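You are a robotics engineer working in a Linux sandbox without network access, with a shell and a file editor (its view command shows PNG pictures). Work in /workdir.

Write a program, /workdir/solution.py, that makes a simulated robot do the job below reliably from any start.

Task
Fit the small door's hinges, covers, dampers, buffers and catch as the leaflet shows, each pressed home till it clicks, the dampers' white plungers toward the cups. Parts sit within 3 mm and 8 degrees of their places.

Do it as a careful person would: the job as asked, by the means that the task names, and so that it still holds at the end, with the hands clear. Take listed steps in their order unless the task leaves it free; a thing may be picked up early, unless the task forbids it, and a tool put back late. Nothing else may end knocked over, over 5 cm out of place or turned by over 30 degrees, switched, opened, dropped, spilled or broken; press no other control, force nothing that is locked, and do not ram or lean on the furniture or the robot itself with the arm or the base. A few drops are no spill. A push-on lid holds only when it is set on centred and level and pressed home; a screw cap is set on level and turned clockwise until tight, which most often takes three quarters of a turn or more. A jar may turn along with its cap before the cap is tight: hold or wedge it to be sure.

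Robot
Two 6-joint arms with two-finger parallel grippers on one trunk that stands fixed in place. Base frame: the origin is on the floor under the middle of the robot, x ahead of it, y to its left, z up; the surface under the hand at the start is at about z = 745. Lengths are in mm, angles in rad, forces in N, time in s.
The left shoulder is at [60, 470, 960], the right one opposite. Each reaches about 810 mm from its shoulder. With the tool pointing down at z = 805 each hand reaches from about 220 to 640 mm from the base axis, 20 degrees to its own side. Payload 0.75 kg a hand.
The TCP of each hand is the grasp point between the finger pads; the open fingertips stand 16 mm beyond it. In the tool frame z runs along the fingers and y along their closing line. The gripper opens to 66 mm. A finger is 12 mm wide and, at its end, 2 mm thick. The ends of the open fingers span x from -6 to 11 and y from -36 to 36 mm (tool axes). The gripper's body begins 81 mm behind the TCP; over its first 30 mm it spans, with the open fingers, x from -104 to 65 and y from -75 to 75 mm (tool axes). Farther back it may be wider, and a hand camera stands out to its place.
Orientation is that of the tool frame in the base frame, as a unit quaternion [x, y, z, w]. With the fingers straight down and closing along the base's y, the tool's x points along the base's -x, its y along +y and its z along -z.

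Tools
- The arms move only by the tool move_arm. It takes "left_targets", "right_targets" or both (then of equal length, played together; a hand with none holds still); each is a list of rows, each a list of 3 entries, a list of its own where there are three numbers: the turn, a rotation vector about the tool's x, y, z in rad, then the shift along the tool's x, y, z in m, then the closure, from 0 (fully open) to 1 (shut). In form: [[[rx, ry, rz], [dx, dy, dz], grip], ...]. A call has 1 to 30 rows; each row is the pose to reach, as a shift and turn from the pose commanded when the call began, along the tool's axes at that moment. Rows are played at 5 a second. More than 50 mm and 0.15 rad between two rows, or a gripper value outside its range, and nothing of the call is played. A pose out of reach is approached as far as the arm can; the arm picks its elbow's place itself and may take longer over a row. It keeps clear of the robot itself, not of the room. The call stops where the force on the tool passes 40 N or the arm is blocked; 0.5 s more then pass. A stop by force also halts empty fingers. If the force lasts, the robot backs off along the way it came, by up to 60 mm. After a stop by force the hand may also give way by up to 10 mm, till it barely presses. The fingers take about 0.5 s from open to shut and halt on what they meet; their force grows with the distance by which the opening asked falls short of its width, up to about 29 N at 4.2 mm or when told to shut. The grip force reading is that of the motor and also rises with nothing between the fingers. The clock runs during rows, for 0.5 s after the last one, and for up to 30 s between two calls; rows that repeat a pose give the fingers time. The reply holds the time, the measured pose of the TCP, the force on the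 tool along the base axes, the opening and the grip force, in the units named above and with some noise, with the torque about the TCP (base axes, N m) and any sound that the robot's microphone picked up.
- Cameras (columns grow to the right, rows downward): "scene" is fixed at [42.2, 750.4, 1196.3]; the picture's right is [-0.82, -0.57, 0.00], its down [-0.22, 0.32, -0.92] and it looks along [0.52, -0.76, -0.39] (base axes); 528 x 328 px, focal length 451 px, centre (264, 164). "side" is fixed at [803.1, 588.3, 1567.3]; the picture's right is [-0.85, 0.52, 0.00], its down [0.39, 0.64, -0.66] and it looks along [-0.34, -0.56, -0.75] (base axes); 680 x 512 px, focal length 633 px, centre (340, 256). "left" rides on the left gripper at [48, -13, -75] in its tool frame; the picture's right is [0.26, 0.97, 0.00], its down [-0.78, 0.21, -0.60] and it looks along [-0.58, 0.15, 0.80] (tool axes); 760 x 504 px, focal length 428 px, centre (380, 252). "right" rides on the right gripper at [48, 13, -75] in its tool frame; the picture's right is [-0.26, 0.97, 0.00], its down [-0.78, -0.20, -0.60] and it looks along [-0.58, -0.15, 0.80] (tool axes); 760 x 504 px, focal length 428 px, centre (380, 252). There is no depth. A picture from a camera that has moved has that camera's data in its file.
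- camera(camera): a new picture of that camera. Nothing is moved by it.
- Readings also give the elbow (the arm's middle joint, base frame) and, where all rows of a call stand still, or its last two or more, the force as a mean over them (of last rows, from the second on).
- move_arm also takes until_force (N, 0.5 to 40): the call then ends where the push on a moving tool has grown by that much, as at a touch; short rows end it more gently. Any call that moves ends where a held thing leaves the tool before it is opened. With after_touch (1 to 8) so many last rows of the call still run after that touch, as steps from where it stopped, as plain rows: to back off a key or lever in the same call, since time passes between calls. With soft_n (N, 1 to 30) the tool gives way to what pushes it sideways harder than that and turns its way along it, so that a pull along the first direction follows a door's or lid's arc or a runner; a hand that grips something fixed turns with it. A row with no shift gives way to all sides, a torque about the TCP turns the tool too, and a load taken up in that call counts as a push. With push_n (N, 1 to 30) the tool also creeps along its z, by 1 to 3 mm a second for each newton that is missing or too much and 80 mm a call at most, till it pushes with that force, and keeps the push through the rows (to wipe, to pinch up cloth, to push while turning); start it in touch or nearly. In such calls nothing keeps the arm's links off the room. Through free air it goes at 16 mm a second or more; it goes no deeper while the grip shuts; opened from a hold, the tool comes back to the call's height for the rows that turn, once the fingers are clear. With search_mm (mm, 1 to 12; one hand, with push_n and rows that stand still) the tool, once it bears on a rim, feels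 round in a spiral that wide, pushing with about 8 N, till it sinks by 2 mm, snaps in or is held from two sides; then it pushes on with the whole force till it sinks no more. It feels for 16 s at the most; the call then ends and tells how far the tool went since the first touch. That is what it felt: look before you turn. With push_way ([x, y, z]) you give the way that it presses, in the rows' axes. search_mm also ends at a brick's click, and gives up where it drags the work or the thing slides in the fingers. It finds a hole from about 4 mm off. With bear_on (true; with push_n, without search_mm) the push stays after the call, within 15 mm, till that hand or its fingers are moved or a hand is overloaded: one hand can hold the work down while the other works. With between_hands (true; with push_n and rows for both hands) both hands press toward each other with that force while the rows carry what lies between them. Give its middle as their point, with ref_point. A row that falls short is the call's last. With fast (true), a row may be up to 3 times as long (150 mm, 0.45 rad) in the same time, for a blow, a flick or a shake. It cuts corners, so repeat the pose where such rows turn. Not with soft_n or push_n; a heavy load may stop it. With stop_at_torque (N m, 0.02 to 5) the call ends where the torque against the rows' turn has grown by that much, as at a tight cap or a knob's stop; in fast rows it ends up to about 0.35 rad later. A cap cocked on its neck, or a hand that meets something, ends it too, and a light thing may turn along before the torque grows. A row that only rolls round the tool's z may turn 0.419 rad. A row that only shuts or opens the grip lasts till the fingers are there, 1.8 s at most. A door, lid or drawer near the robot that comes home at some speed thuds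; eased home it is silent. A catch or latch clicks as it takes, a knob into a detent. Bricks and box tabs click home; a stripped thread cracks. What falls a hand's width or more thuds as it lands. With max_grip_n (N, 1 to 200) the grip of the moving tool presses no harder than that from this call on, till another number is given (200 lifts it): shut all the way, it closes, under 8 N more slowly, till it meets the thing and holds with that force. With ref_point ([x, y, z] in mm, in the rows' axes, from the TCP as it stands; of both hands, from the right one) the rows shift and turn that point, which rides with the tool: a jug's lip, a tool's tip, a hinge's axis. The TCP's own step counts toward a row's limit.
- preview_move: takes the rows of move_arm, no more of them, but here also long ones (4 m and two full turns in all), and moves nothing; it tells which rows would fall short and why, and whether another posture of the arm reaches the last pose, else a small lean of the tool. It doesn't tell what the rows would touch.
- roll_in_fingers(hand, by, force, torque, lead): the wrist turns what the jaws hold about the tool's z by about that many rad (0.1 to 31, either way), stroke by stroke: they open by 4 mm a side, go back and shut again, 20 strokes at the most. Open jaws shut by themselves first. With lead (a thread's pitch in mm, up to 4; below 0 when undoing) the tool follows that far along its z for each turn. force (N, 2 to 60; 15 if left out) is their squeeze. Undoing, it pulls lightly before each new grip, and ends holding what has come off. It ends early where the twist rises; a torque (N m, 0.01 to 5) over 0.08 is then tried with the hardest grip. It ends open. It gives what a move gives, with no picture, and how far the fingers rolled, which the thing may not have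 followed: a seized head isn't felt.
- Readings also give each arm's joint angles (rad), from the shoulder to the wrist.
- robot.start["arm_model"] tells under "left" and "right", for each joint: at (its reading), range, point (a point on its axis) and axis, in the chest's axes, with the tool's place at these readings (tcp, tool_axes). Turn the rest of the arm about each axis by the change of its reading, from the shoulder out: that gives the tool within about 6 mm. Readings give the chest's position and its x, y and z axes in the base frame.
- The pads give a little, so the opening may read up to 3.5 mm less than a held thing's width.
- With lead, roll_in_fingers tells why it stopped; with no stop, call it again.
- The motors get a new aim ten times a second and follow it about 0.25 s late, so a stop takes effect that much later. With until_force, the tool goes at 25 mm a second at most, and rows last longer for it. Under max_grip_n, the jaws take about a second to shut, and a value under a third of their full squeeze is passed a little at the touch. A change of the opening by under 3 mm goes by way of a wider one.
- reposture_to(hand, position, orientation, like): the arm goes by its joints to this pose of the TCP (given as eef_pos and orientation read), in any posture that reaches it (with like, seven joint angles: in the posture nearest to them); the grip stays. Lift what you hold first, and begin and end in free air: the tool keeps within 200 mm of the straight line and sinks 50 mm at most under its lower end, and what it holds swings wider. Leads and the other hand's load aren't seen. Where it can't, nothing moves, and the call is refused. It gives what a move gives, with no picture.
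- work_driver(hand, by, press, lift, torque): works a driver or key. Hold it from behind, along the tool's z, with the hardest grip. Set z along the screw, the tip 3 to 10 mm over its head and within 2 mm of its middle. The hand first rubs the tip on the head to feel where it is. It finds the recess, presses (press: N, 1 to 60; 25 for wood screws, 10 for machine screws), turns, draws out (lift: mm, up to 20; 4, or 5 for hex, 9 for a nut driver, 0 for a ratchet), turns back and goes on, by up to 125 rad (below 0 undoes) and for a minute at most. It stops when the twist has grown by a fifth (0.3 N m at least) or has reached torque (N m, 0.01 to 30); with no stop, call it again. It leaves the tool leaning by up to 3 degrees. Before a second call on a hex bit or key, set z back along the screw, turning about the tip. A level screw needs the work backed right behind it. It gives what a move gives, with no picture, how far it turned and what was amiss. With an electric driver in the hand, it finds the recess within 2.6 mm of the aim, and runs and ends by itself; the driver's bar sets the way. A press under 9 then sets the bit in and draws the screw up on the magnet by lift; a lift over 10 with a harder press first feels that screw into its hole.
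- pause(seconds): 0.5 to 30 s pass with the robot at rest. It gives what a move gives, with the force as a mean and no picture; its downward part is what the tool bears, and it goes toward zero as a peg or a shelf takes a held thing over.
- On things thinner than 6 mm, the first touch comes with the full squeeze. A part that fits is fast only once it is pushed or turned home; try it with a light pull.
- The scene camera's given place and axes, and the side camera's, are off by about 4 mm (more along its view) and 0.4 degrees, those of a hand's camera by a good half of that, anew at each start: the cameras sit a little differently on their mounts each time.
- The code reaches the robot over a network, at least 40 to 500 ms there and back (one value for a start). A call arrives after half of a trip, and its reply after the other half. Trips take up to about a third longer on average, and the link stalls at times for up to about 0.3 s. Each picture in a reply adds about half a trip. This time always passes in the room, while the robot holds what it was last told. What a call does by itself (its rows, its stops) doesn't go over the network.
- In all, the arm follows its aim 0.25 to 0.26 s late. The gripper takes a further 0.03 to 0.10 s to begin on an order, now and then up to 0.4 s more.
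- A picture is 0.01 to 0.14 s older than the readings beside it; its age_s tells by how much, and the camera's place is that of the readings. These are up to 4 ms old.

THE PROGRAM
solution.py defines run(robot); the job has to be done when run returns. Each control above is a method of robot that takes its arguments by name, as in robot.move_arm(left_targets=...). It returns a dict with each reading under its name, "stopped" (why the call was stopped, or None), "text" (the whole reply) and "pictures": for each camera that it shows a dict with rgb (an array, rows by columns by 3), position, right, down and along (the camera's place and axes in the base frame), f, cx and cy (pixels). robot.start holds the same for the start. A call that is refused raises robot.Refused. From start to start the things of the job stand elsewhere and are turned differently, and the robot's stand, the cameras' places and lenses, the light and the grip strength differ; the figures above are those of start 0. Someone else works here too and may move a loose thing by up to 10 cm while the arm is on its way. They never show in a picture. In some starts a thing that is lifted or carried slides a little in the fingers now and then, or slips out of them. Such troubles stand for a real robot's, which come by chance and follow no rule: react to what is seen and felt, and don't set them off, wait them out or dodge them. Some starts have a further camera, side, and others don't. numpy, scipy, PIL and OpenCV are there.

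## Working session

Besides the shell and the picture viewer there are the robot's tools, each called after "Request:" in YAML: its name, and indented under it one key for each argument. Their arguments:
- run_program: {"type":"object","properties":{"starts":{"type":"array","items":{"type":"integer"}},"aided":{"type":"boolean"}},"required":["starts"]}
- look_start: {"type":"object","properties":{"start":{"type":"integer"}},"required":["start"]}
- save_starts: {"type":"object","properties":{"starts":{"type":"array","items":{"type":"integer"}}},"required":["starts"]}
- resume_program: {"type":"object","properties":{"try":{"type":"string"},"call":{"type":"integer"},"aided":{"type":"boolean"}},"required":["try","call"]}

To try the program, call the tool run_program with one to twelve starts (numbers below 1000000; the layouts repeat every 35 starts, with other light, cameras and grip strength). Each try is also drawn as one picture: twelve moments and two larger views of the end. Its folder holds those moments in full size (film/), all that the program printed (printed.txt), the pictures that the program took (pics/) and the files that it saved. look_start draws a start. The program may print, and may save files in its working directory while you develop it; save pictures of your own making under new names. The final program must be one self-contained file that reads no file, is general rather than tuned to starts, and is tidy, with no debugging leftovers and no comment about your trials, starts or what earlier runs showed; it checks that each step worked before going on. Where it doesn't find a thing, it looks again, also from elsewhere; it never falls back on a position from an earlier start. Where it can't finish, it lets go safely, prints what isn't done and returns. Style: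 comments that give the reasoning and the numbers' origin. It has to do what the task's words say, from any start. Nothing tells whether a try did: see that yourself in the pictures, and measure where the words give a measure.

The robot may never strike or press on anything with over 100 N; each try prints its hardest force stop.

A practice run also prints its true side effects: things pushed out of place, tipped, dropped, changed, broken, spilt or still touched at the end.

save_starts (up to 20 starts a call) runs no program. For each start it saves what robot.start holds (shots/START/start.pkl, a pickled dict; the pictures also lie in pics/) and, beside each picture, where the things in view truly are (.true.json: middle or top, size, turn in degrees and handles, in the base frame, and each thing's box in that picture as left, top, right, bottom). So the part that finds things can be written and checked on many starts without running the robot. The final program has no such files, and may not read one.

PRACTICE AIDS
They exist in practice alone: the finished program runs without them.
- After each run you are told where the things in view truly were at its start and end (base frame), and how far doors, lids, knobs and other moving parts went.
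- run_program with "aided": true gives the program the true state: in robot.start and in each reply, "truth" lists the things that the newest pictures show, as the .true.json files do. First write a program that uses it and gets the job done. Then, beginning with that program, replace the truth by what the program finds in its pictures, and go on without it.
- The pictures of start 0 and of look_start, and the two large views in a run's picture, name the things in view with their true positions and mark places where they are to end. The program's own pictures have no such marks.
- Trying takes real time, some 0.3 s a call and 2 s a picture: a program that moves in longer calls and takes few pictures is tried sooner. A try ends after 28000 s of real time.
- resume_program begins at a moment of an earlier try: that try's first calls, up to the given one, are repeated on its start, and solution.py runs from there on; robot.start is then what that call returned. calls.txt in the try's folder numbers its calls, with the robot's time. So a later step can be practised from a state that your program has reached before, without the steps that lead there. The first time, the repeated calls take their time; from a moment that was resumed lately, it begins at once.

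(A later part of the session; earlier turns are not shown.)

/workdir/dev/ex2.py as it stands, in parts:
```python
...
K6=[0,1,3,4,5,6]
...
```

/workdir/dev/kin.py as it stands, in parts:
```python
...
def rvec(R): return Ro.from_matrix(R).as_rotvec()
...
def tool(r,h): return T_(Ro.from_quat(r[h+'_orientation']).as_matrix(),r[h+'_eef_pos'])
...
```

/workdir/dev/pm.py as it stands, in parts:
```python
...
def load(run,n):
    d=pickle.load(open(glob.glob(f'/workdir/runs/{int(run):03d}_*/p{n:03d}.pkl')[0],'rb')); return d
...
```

```bash
cd /workdir; head -28 runs/006_start0/printed.txt | sed 's/  */ /g'
```

```text
arrive t 2.6 [ 560.5 -255.4 858.9] e [0.5 4.6 8.9] dq [ 5. -12. -9. 11. 11. 1.] F [1.9, -0.2, 1.1] [-0.03, 0.1, 0.02] 66.1
 >> ['left_mean force: [0.15, 0.48, -0.04]', 'right_mean force: [1.25, 0.81, 1.23]']
hold t 3.8 [ 559.9 -256.1 857.5] e [-0.1 3.9 7.5] dq [ 5. -12. -4. 8. 6. 3.] F [0.4, 1.8, 0.3] [-0.02, 0.05, -0.03] 66.1
 >> ['left_mean force: [-0.13, 0.03, 0.02]', 'right_mean force: [0.67, 0.46, 1.03]']
hold t 4.9 [ 559.7 -256.3 857.1] e [-0.3 3.7 7.1] dq [ 4. -12. -4. 9. 7. 2.] F [0.8, 1.5, 1.0] [-0.02, 0.07, 0.02] 66.1
 >> ['left_mean force: [0.12, -0.03, -0.49]', 'right_mean force: [0.53, 0.31, 1.26]']
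hold t 6.1 [ 559.6 -256.5 856.8] e [-0.4 3.5 6.8] dq [ 4. -12. -3. 9. 6. 2.] F [0.0, 0.4, 1.3] [-0.02, 0.07, 0.0] 66.1
 >> ['left_mean force: [-0.09, 0.41, -0.44]', 'right_mean force: [-3.97, -1.59, 0.17]']
step 0.04 t 7.2 [ 548. -235.3 842.3] e [-1.9 -0.44 3.52] dq [ -3. -13. 12. 17. -3. -17.] F [-4.2, -2.3, 0.6] [0.03, -0.08, 0.0] 66.1
 >> ['left_mean force: [-0.12, 0.19, -0.39]', 'right_mean force: [4.4, 1.82, -1.03]']
step -0.04 t 8.6 [ 564. -282.3 846. ] e [ -4.37 2.93 -15.34] dq [ 3. 29. -3. 21. 4. -9.] F [4.8, 2.5, -1.2] [-0.06, 0.08, -0.01] 66.1
 >> ['left_mean force: [-0.07, 0.15, -0.08]', 'right_mean force: [-3.83, -1.8, 0.08]']
step 0.02 t 9.9 [ 553.8 -246.9 847.5] e [-1.37 0.51 3.13] dq [ -2. -10. 6. 16. 0. -12.] F [-4.2, -0.9, -0.1] [0.03, -0.1, 0.01] 66.1
 >> ['left_mean force: [-0.09, -0.04, -0.16]', 'right_mean force: [4.1, 1.64, -0.73]']
step -0.02 t 11.1 [ 560.2 -269.9 840.3] e [ -4.2 2.71 -15.36] dq [ 2. 30. -3. 21. 3. -8.] F [4.7, 2.0, -0.9] [-0.01, 0.08, -0.03] 66.1
 >> ['left_mean force: [0.12, 0.38, -0.08]', 'right_mean force: [-2.56, -1.19, -0.54]']
step 0.01 t 12.2 [ 554.4 -255.2 843.5] e [-3.24 -1.5 -3.68] dq [-4. -1. 14. 15. -5. -9.] F [-2.3, -0.2, -0.9] [0.02, -0.06, 0.04] 66.1
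 >> ['left_mean force: [-0.2, 0.07, -0.04]', 'right_mean force: [3.12, 1.84, -0.6]']
step -0.01 t 13.4 [ 559.8 -263.7 844.2] e [-2.45 2.6 -8.63] dq [ 0. 19. -6. 24. 6. -10.] F [2.9, 1.3, 0.5] [-0.05, 0.11, -0.05] 66.1
 >> ['left_mean force: [0.08, 0.1, 0.36]', 'right_mean force: [-2.53, -1.37, -0.76]']
step 0.005 t 14.6 [ 555.9 -258. 844. ] e [-2.93 -1.15 -4.59] dq [ -4. 4. 8. 19. 0. -21.] F [-3.1, -0.5, -0.6] [-0.03, -0.08, 0.04] 66.1
 >> ['left_mean force: [0.1, 0.48, -0.02]', 'right_mean force: [-0.55, 0.23, -0.13]']
step 0 t 15.7 [ 556. -258. 844.2] e [-4. 2. -5.8] dq [ 0. 9. 2. 24. 6. -16.] F [-0.5, 0.2, 0.6] [-0.03, 0.07, -0.04] 66.1
 >> ['left_mean force: [-0.09, 0.22, -0.02]', 'right_mean force: [-0.11, 0.08, -0.1]']
step 0 t 16.9 [ 556.2 -258. 844.4] e [-3.8 2. -5.6] dq [ 0. 9. 1. 24. 7. -17.] F [0.4, 0.6, -0.6] [-0.04, 0.09, 0.01] 66.1
 >> ['left_mean force: [0.09, -0.1, -0.16]', 'right_mean force: [3.41, 0.69, -0.29]']
 >> ['left_mean force: [-0.25, -0.09, -0.13]', 'right_mean force: [-3.09, -1.34, 0.2]']
 >> ['left_mean force: [0.03, 0.16, -0.24]', 'right_mean force: [-1.92, -0.08, 0.61]']
```

```bash
cd /workdir; grep -v "^   >> \['left_mean force[^s]*$" runs/006_start0/printed.txt | sed 's/  */ /g' | sed -n '14,50p' | grep -v "'stops so far: 1, the hardest at 40 N'\]$" | cut -c1-260; grep -i -m3 "stopped" runs/006_start0/printed.txt | cut -c1-400; cd dev; python3 - <<'E'
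from ex2 import *
L=pickle.load(open('../runs/006_start0/log.pkl','rb'))
def jac(h,q):
    T=fk(h,q); Jm=[]
    for k in K6:
        d=np.zeros(7); d[k]=1e-6; U=fk(h,q+d); Jm.append(np.r_[(U[:3,3]-T[:3,3])*1e3,rvec(U[:3,:3]@T[:3,:3].T)*1e6])
    return np.array(Jm).T
for l in L:
    if l['label'] in('rand',):
        r=l['r']; q=ik('right',tool(r,'right'))[0]; qc=ik('right',l['cmd'])[0]
        tau=jac('right',q).T@np.r_[r['right_mean force'],r['right_wrist_torque']]
        print((q-l['q0'])[K6].round(1),(1000*(q-qc))[K6].round(0),tau.round(2))
E
```

```text
above t 99.2 [ 468.6 -200. 803.9] e [-1.4 -0. 3.9] dq [ -1. -16. 14. 10. -9. -5.] F [-3.6, -2.8, 1.0] [0.02, -0.05, 0.05] 0.0
z 785 t 100.5 [ 469.6 -199.1 790.7] e [-0.4 0.9 5.7] dq [ -1. -16. 7. 11. -2. -7.] F [-1.0, -1.0, 1.0] [-0.05, 0.08, -0.02] 0.0
z 778 t 101.6 [ 469.8 -199.1 784.4] e [-0.2 0.9 6.4] dq [ -1. -17. 7. 11. -1. -7.] F [-0.6, -0.3, 0.8] [-0.03, 0.08, -0.02] 0.0
z 772 t 102.8 [ 470.1 -198.8 778. ] e [0.1 1.2 6. ] dq [ -1. -15. 5. 11. -1. -7.] F [-1.6, -1.1, 1.7] [-0.03, 0.06, -0.02] 0.0
z 766 t 103.9 [ 470.6 -198.5 774.4] e [0.6 1.5 8.4] dq [ -1. -20. 4. 10. 3. -7.] F [-2.3, -2.5, 4.3] [-0.05, 0.11, -0.05] 0.0
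z 760 t 105.2 [ 472.5 -197.2 774.1] e [ 2.5 2.8 14.1] dq [ -1. -31. 2. 11. 6. -9.] F [-5.0, -4.8, 11.3] [-0.11, 0.23, 0.02] 0.0
z 750 t 106.3 [ 475.6 -195.2 774.1] e [ 5.6 4.8 24.1] dq [ -2. -51. 2. 13. 9. -13.] F [-9.3, -5.8, 22.7] [-0.13, 0.38, 0.01] 0.0
z 740 t 107.5 [ 478.9 -192.6 774.2] e [ 8.9 7.4 34.2] dq [ -0. -71. 3. 8. 8. -8.] F [-11.2, -8.0, 27.7] [-0.2, 0.4, 0.01] 0.0
 >> ['left_mean force: [-0.07, 0.12, 0.31]', 'right_mean force: [-12.83, -8.93, 33.6]', 'stops so far: 1, the hardest at 40 N', 'stopped in row 3 (right hand): the force on the tool passed its limit at 40 N (the readings are from after the stop); the commanded
z 730 t 108.6 [ 482.7 -187.9 775.5] e [12.7 12.1 45.5] dq [ 2. -91. -2. 12. 12. -10.] F [2.3, 1.3, -0.7] [0.05, 0.0, 0.0] 0.0
z 720 t 109.7 [ 484.4 -187.2 775.2] e [14.4 12.8 55.2] dq [ 3. -114. 3. 10. 18. -11.] F [-2.2, -0.3, 5.0] [-0.06, 0.16, -0.01] 0.0
z 730 t 111.0 [ 483.9 -188. 775.2] e [13.9 12. 45.2] dq [ 2. -89. -3. 8. 8. -9.] F [1.6, 1.0, 2.6] [0.09, -0.08, 0.01] 0.0
z 740 t 112.1 [ 480.5 -190.7 775.2] e [10.5 9.3 35.2] dq [ 1. -69. -5. 7. 9. -8.] F [3.6, 2.1, -0.7] [0.07, -0.08, 0.02] 0.0
z 750 t 113.3 [ 478.9 -192. 782.4] e [ 8.9 8. 32.4] dq [ 2. -64. -3. 5. 9. -6.] F [3.1, 3.3, -2.4] [0.0, -0.08, 0.01] 0.0
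z 760 t 114.4 [ 477.8 -192.9 791.5] e [ 7.8 7.1 31.5] dq [ 2. -63. -2. 5. 9. -5.] F [2.7, 1.8, -1.6] [0.03, -0.06, 0.02] 0.0
z 770 t 115.6 [ 477.6 -193. 802.4] e [ 7.6 7. 32.4] dq [ 1. -65. -3. 7. 10. -8.] F [3.0, 2.9, -2.6] [0.06, -0.09, 0.03] 0.0
z 780 t 116.8 [ 476. -193.9 811.1] e [ 6. 6.1 31.1] dq [ 2. -63. -2. 6. 13. -6.] F [1.2, 1.9, -2.2] [0.05, -0.05, 0.03] 0.0
z 800 t 117.9 [ 473.1 -196.3 828.2] e [ 3.1 3.7 28.2] dq [ 1. -61. 5. 6. 12. -8.] F [0.7, -0.5, -2.8] [0.07, -0.09, -0.03] 0.0
until t 120.1 [ 481.6 -190.3 812.4] e [11.6 9.7 52.4] dq [ 1. -105. -4. 10. 24. -13.] F [-1.4, -0.5, 1.3] [-0.06, 0.07, -0.06] 0.0
None
hold t 121.0 [ 481.7 -190.3 812.2] e [11.7 9.7 52.2] dq [ -0. -105. -4. 13. 22. -16.] F [-0.1, -0.5, 1.6] [-0.04, 0.11, -0.04] 0.0
hold t 122.0 [ 481.7 -190.4 812. ] e [11.7 9.6 52. ] dq [ -0. -104. -3. 12. 21. -16.] F [-0.2, -0.5, 0.9] [-0.06, 0.11, -0.02] 0.0
push t 123.6 [ 484.6 -190.2 779.8] e [14.6 9.8 19.8] dq [ -3. -29. -17. 2. -29. -7.] F [-2.7, -2.9, 0.7] [-0.06, 0.05, -0.03] 0.0
hold t 124.5 [ 485. -190. 779.8] e [15. 10. 19.8] dq [ -4. -28. -18. 5. -30. -10.] F [-3.8, -1.9, 1.2] [-0.02, 0.08, -0.03] 0.0
   >> ['left_mean force: [-0.07, 0.12, 0.31]', 'right_mean force: [-12.83, -8.93, 33.6]', 'stops so far: 1, the hardest at 40 N', 'stopped in row 3 (right hand): the force on the tool passed its limit at 40 N (the readings are from after the stop); the commanded pose is now the measured one']
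{'stopped': None, 'text': 'every row is in reach', 'every row is in reach': '', 'pictures': {}}
[-0.2 -0.5  0.6  0.1 -0.1 -0.8] [ -4.  20.  -1.  24.   2. -22.] [ 0.02 -0.01 -1.07  0.02 -0.56 -0.02]
[ 0.2  0.2 -0.3 -0.1 -0.1  1. ] [ -5. -14.  16.  28.  -2. -20.] [-0.1   0.1   1.05  0.    0.63  0.03]
[-0.2  0.  -0.   0.2  0.  -1.6] [ -0.  -6.  -1.  24.   6. -14.] [ 0.09 -0.29  0.31 -0.04  0.2  -0.02]
[ 0.2  0.1 -0.1 -0.2  0.4  2.1] [-5. -9.  9. 16. -4. -8.] [ 0.01  0.36  1.2   0.    0.64 -0.02]
[ 0.1  0.2 -0.3 -0.   0.2 -1.4] [-5. -9.  6. 14.  2. -5.] [-0.07  0.2   1.18 -0.02  0.87 -0.01]
[-0.   0.  -0.  -0.  -0.2  1.8] [ -0.  -9.   8.  18.   4. -13.] [ 0.1   0.23  1.15  0.03  0.83 -0.01]
[ 0.1 -0.3  0.6 -0.1 -0.4 -1.1] [ -3.  22.  -4.  17.   0. -11.] [-0.02  0.06 -1.11 -0.   -0.59  0.01]
[-0.   0.4 -0.7  0.1  0.5  0.1] [ -1. -12.  10.  14.  -2. -13.] [ 0.07  0.26  1.24  0.03  0.86 -0.01]
[-0.2 -0.3  0.6  0.1 -0.4 -0.6] [-1. 25.  1. 21. -4. -9.] [-0.04  0.27 -0.88  0.01 -0.54 -0.01]
[-0.1 -0.1  0.1  0.2 -0.1 -0.5] [ -5.  26.  -4.  35.   5. -25.] [-0.09  0.03 -1.03  0.03 -0.51 -0.  ]
[-0.   0.1 -0.1 -0.   0.   0. ] [ -4. -11.  16.  38.  -5. -35.] [ 0.1   0.33  1.21 -0.01  0.57  0.02]
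[ 0.1  0.2 -0.3 -0.2  0.4  0.7] [ -4. -11.  14.  17.  -9. -14.] [-0.05  0.41  1.42  0.02  0.81  0.04]
[ 0.2 -0.2  0.4 -0.  -0.3 -0.3] [ -5.  23.  -4.  20.   1. -14.] [-0.07 -0.04 -1.18 -0.02 -0.66  0.  ]
[-0.2  0.2 -0.2  0.1 -0.1 -0.2] [ -0.  -9.  12.  23.   1. -17.] [0.07 0.3  1.13 0.   0.69 0.01]
[ 0.3 -0.  -0.  -0.2  0.1  1.9] [-4. 27.  1. 13. -0. -7.] [-0.07  0.66  0.03  0.03 -0.23  0.02]
[-0.1  0.2 -0.5  0.1  0.3 -0.8] [ 2. -8.  5.  6.  0. -1.] [-0.05  0.49  1.45 -0.05  0.94 -0.03]
[ 0.  -0.3  0.6 -0.  -0.4 -0.2] [-5. 27. -7. 21.  3. -9.] [-0.05  0.22 -0.91  0.   -0.58  0.04]
[-0.3 -0.  -0.   0.2  0.1 -0. ] [ -0.  27.  14.  20.   0. -16.] [ 0.03  0.99  0.65 -0.05  0.08 -0.04]
[ 0.5 -0.2  0.3 -0.4 -0.2  1.3] [-5. 23. -6. 17. -4. -9.] [-0.    0.07 -1.   -0.02 -0.51  0.04]
[-0.1  0.3 -0.4  0.1  0.1 -2. ] [  1. -15.  14.  16.  -6.  -7.] [0.05 0.2  1.19 0.05 0.66 0.03]
[ 0.   0.1 -0.1  0.1  0.3  0.2] [ -5. -17.  17.  11.  -8.  -6.] [-0.08  0.54  1.42 -0.05  0.79 -0.05]
[-0.4 -0.1  0.2  0.1 -0.  -0. ] [ -3.  34.  -9.  20.   7. -15.] [-0.06 -0.01 -1.26  0.01 -0.77  0.  ]
[-0.  -0.1  0.2  0.  -0.1 -0.9] [ -1.  30.  -7.  21.   9. -12.] [-0.01 -0.03 -1.29  0.07 -0.72  0.02]
[ 0.5  0.   0.1 -0.2 -0.1  2.5] [ -4. -10.  -5.  15.   1. -14.] [-0.03 -0.6  -0.57 -0.01 -0.17  0.02]
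[-0.2  0.3 -0.5  0.1  0.3 -1.3] [-1. -9. 11. 17. -8. -3.] [ 0.06  0.4   1.4   0.01  0.86 -0.01]
[-0.1 -0.3  0.5  0.  -0.1  0.8] [  0.  23.  -1.  19.  -2. -11.] [-0.01  0.16 -0.93  0.02 -0.6   0.  ]
[ 0.1  0.2 -0.3 -0.  -0.1 -0.5] [ -5. -13.  12.  21.   1. -12.] [ 0.15  0.35  1.32  0.01  0.78 -0.02]
[ 0.2  0.1 -0.2 -0.1  0.2  0.8] [ -4. -16.  16.  13.  -8.  -6.] [-0.1   0.29  1.31  0.    0.79 -0.01]
[-0.4 -0.1  0.2  0.1 -0.2 -0.9] [ 2. 31. -6. 15.  7. -5.] [ 0.07  0.16 -1.11  0.03 -0.71 -0.01]
[ 0.1 -0.1  0.1 -0.  -0.2 -1. ] [ -7.  25.  -0.  27.   2. -20.] [-0.07  0.05 -1.15  0.02 -0.68  0.01]
```

```bash
cd /workdir; ls; ls dev runs; wc -l dev/*.py
```

```text
dev
mont.py
pics
runs
shots
solution.py
start0
summ.py
summ.txt
v
dev:
__pycache__
ba.py
crop.py
dq.py
eng.py
ex.py
ex2.py
fing.py
fing2.py
jigba.py
jigba2.py
kin.py
ortho.py
partba.py
parts.py
pm.py

runs:
003_start30
004_start0
005_start0
006_start0
   16 dev/ba.py
    9 dev/crop.py
   15 dev/dq.py
  131 dev/eng.py
   33 dev/ex.py
   32 dev/ex2.py
   18 dev/fing.py
   38 dev/fing2.py
   66 dev/jigba.py
   14 dev/jigba2.py
   35 dev/kin.py
   33 dev/ortho.py
   54 dev/partba.py
   42 dev/parts.py
   12 dev/pm.py
  548 total
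```

```bash
cd /workdir; cat dev/kin.py dev/ex.py dev/ex2.py; cat solution.py
```

```text
import numpy as np
from scipy.spatial.transform import Rotation as Ro
def rot(v): return Ro.from_rotvec(v).as_matrix()
def rvec(R): return Ro.from_matrix(R).as_rotvec()
def T_(R=np.eye(3),p=(0,0,0)):
    T=np.eye(4); T[:3,:3]=R; T[:3,3]=p; return T
def inv(T):
    return T_(T[:3,:3].T,-T[:3,:3].T@T[:3,3])
def Rx(d): return rot([np.radians(d),0,0])
def Ry(d): return rot([0,np.radians(d),0])
def Rz(d): return rot([0,0,np.radians(d)])
DOWN=np.diag([-1.,1,-1])
SH={'left':np.array([60,470,960.]),'right':np.array([60,-470,960.])}
L1,L2,L3,OFF=305.94,300.,200.,0.1974
def ik(h,T):
    """right-arm convention angles (left mirrored)"""
    s=-1 if h=='left' else 1
    w=T[:3,3]-L3*T[:3,2]-SH[h]
    az=np.arctan2(w[1],w[0]); r=np.hypot(w[0],w[1]); d=np.linalg.norm(w)
    if d>L1+L2: return None
    e=np.arccos((d*d-L1*L1-L2*L2)/(2*L1*L2))
    a=np.arctan2(r,w[2])-np.arctan2(L2*np.sin(e),L1+L2*np.cos(e))
    M=(rot([0,0,az])@rot([0,a+e,0])).T@T[:3,:3]
    q6=np.arccos(np.clip(M[2,2],-1,1)); q5=np.arctan2(M[1,2],M[0,2]); q7=np.arctan2(M[2,1],-M[2,0])
    return np.array([s*az,a-OFF,0,e+OFF,s*q5,q6,s*q7]),d
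def fk(h,q):
    s=-1 if h=='left' else 1
    R1=rot([0,0,s*q[0]]); p=SH[h]+R1@rot([0,q[1]+OFF,0])@[0,0,L1]
    R=R1@rot([0,q[1]+q[3],0]); p=p+R@[0,0,L2]
    R=R@rot([0,0,s*q[4]])@rot([0,q[5],0])@rot([0,0,s*q[6]])
    return T_(R,p+R@[0,0,L3])
def tool(r,h): return T_(Ro.from_quat(r[h+'_orientation']).as_matrix(),r[h+'_eef_pos'])
def camT(p):
    R=np.array([p['right'],p['down'],p['along']],float).T
    U,_,V=np.linalg.svd(R); return T_(U@V,p['position'])
import pickle,time
from kin import *
np.set_printoptions(precision=2,suppress=True,linewidth=150)
CAM={'left':T_(np.array([[.2562,-.7756,-.5769],[.9667,.2056,.1528],[0,-.5968,.8024]]),[47.7,-12.6,-75.1]),
     'right':T_(np.array([[-.2562,-.7756,-.5769],[.9667,-.2056,-.1528],[0,-.5968,.8024]]),[47.7,12.6,-75.1])}
def ori(az,lean,roll=0):
    return Rz(az)@Ry(-lean)@DOWN@Rz(roll)
class Ex:
    def __init__(s,robot):
        s.robot=robot; s.r=robot.start; s.cmd={h:tool(s.r,h) for h in SH}; s.g={h:0. for h in SH}; s.n=0
    def go(s,h,T,g=None,step=35,hold=1,**kw):
        if g is not None: s.g[h]=g
        if ik(h,T) is None or ik(h,T)[1]>600: print('unreachable',T[:3,3]); return False
        D=inv(s.cmd[h])@T; rv=rvec(D[:3,:3]); d=D[:3,3]
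        n=int(max(np.linalg.norm(d)/step,np.linalg.norm(rv)/0.13))+1
        rows=[[list(rv*(i+1)/n),list(d*(i+1)/n/1000),s.g[h]] for i in range(n)]
        rows+=[rows[-1]]*hold
        s.r=s.robot.move_arm(**{h+'_targets':rows},**kw)
        s.cmd[h]=T.copy()
        M=tool(s.r,h)
        if s.r['stopped'] or 'reach' in s.r['text']: print('!!',s.r['stopped'],[l for l in s.r['text'].split('\n') if 'reach' in l]); s.cmd[h]=M
        print(h,'t',s.r['time_s'],'err',M[:3,3]-T[:3,3],np.degrees(rvec(M[:3,:3]@T[:3,:3].T)),'F',s.r[h+'_force'])
        return True
    def pic(s,h,label=''):
        r=s.robot.camera(camera=h); s.n+=1
        pickle.dump(dict(r=r,h=h,label=label),open(f'p{s.n:03d}.pkl','wb'))
        return r
    def see(s,h,target,az,lean,dist,roll=0,row=120):
        """put target at picture row, dist from the camera"""
        R=ori(az,lean,roll); C=CAM[h]
        v=C[:3,:3]@np.array([0,(row-252)/428.,1]); v=C[:3,3]+dist*v/np.linalg.norm(v)
        T=T_(R,np.array(target,float)-R@v)
        if s.go(h,T): s.pic(h)
from ex import *
K6=[0,1,3,4,5,6]
class Ex2:
    def __init__(s,robot):
        s.robot=robot; s.r=robot.start; s.g={h:0. for h in SH}; s.n=0; s.log=[]
        s.cmd={h:T_(np.array(s.r['arm_model'][h]['tool_axes']).T,s.r[h+'_eef_pos']) for h in SH}
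        for h in SH: U,_,V=np.linalg.svd(s.cmd[h][:3,:3]); s.cmd[h][:3,:3]=U@V
    def q(s,h): return ik(h,tool(s.r,h))[0]
    def rows(s,h,Ts,g=None,label='',**kw):
        if g is not None: s.g[h]=g
        rows=[]
        for T in Ts:
            D=inv(s.cmd[h])@T; rows.append([list(rvec(D[:3,:3])),list(D[:3,3]/1000),s.g[h]])
        q0=s.q(h); s.r=s.robot.move_arm(**{h+'_targets':rows},**kw); s.cmd[h]=Ts[-1].copy()
        extra=[l for l in s.r['text'].split('\n') if not any(l.startswith(k) for k in s.robot.start if k!='stopped') and 'allow a turn' not in l]
        if extra: print('   >>',extra)
        s.log.append(dict(h=h,cmd=s.cmd[h],r=s.r,q0=q0,label=label)); pickle.dump(s.log,open('log.pkl','wb'))
        return s.r
    def goq(s,h,q,hold=1,**kw):
        q0=ik(h,s.cmd[h])[0]; n=1
        while True:
            Ts=[fk(h,q0+(q-q0)*i/n) for i in range(n+1)]
            if all(np.linalg.norm((inv(a)@b)[:3,3])<40 and np.linalg.norm(rvec((inv(a)@b)[:3,:3]))<.14 for a,b in zip(Ts,Ts[1:])): break
            n+=1
        return s.rows(h,Ts[1:]+[Ts[-1]]*hold,**kw)
    def go(s,h,T,**kw): return s.goq(h,ik(h,T)[0],**kw)
    def show(s,h,l=''):
        M=tool(s.r,h); print(l,'t',s.r['time_s'],M[:3,3],'e',M[:3,3]-s.cmd[h][:3,3],'dq',(1000*(s.q(h)-ik(h,s.cmd[h])[0])[K6]).round(0),'F',s.r[h+'_force'],s.r[h+'_wrist_torque'],s.r[h+'_opening'])
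    def pic(s,h,label='',of=None):
        r=s.robot.camera(camera=h); s.n+=1
        pickle.dump(dict(r=r,h=h,label=label,last=s.r),open(f'p{s.n:03d}.pkl','wb'))
        return r
import sys; sys.path.insert(0,'/workdir/dev')
from ex2 import *
def run(robot):
    e=Ex2(robot); h='right'; rng=np.random.default_rng(0)
    T=T_(ori(20,20),[560,-260,850]); e.go(h,T); e.show(h,'arrive')
    for i in range(3): e.rows(h,[T]*3); e.show(h,'hold')
    q=ik(h,T)[0]
    for a in (.04,-.04,.02,-.02,.01,-.01,.005,0,0):
        e.goq(h,q+a*np.array([1,1,0,-1,1,1,1]),hold=2,label='step'); e.show(h,f'step {a}')
    for i in range(30):
        T=T_(ori(20,rng.uniform(0,30),rng.uniform(-60,60)),[rng.uniform(430,560),rng.uniform(-400,-200),rng.uniform(850,920)])
        if ik(h,T) is None or ik(h,T)[1]>595: continue
        e.go(h,T,hold=3,label='rand'); e.pic(h)
    T=T_(ori(0,10),[470,-200,800]); e.go(h,T,g=1,hold=4); e.show(h,'above'); e.pic(h)
    for z in (785,778,772,766,760,750,740,730,720,730,740,750,760,770,780,800):
        T=T_(ori(0,10),[470,-200,z]); e.go(h,T,hold=2,label='press'); e.show(h,f'z {z}')
        if z in(766,720): e.pic(h)
    T=T_(ori(0,10),[470,-200,760]); e.go(h,T,hold=0,until_force=5); e.show(h,'until'); print(e.r['stopped'])
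    for i in range(2): e.rows(h,[T]*2); e.show(h,'hold')
    e.rows(h,[T]*5,push_n=20); e.show(h,'push')
    for i in range(2): e.rows(h,[T]*2); e.show(h,'hold')
    T=T_(ori(0,10),[470,-200,800]); e.go(h,T,hold=2); e.show(h,'up')
    T=T_(ori(0,10),[470,-200,830]); e.r=robot.reposture_to(hand=h,position=list(T[:3,3]),orientation=list(Ro.from_matrix(T[:3,:3]).as_quat())); e.cmd[h]=T; e.show(h,'repost')
    print(robot.preview_move(right_targets=[[[0,0,0],[-.3,0,0],1]])['text'])
    print(robot.preview_move(right_targets=[[[0,0,0],[0,0,0],1]]))
```

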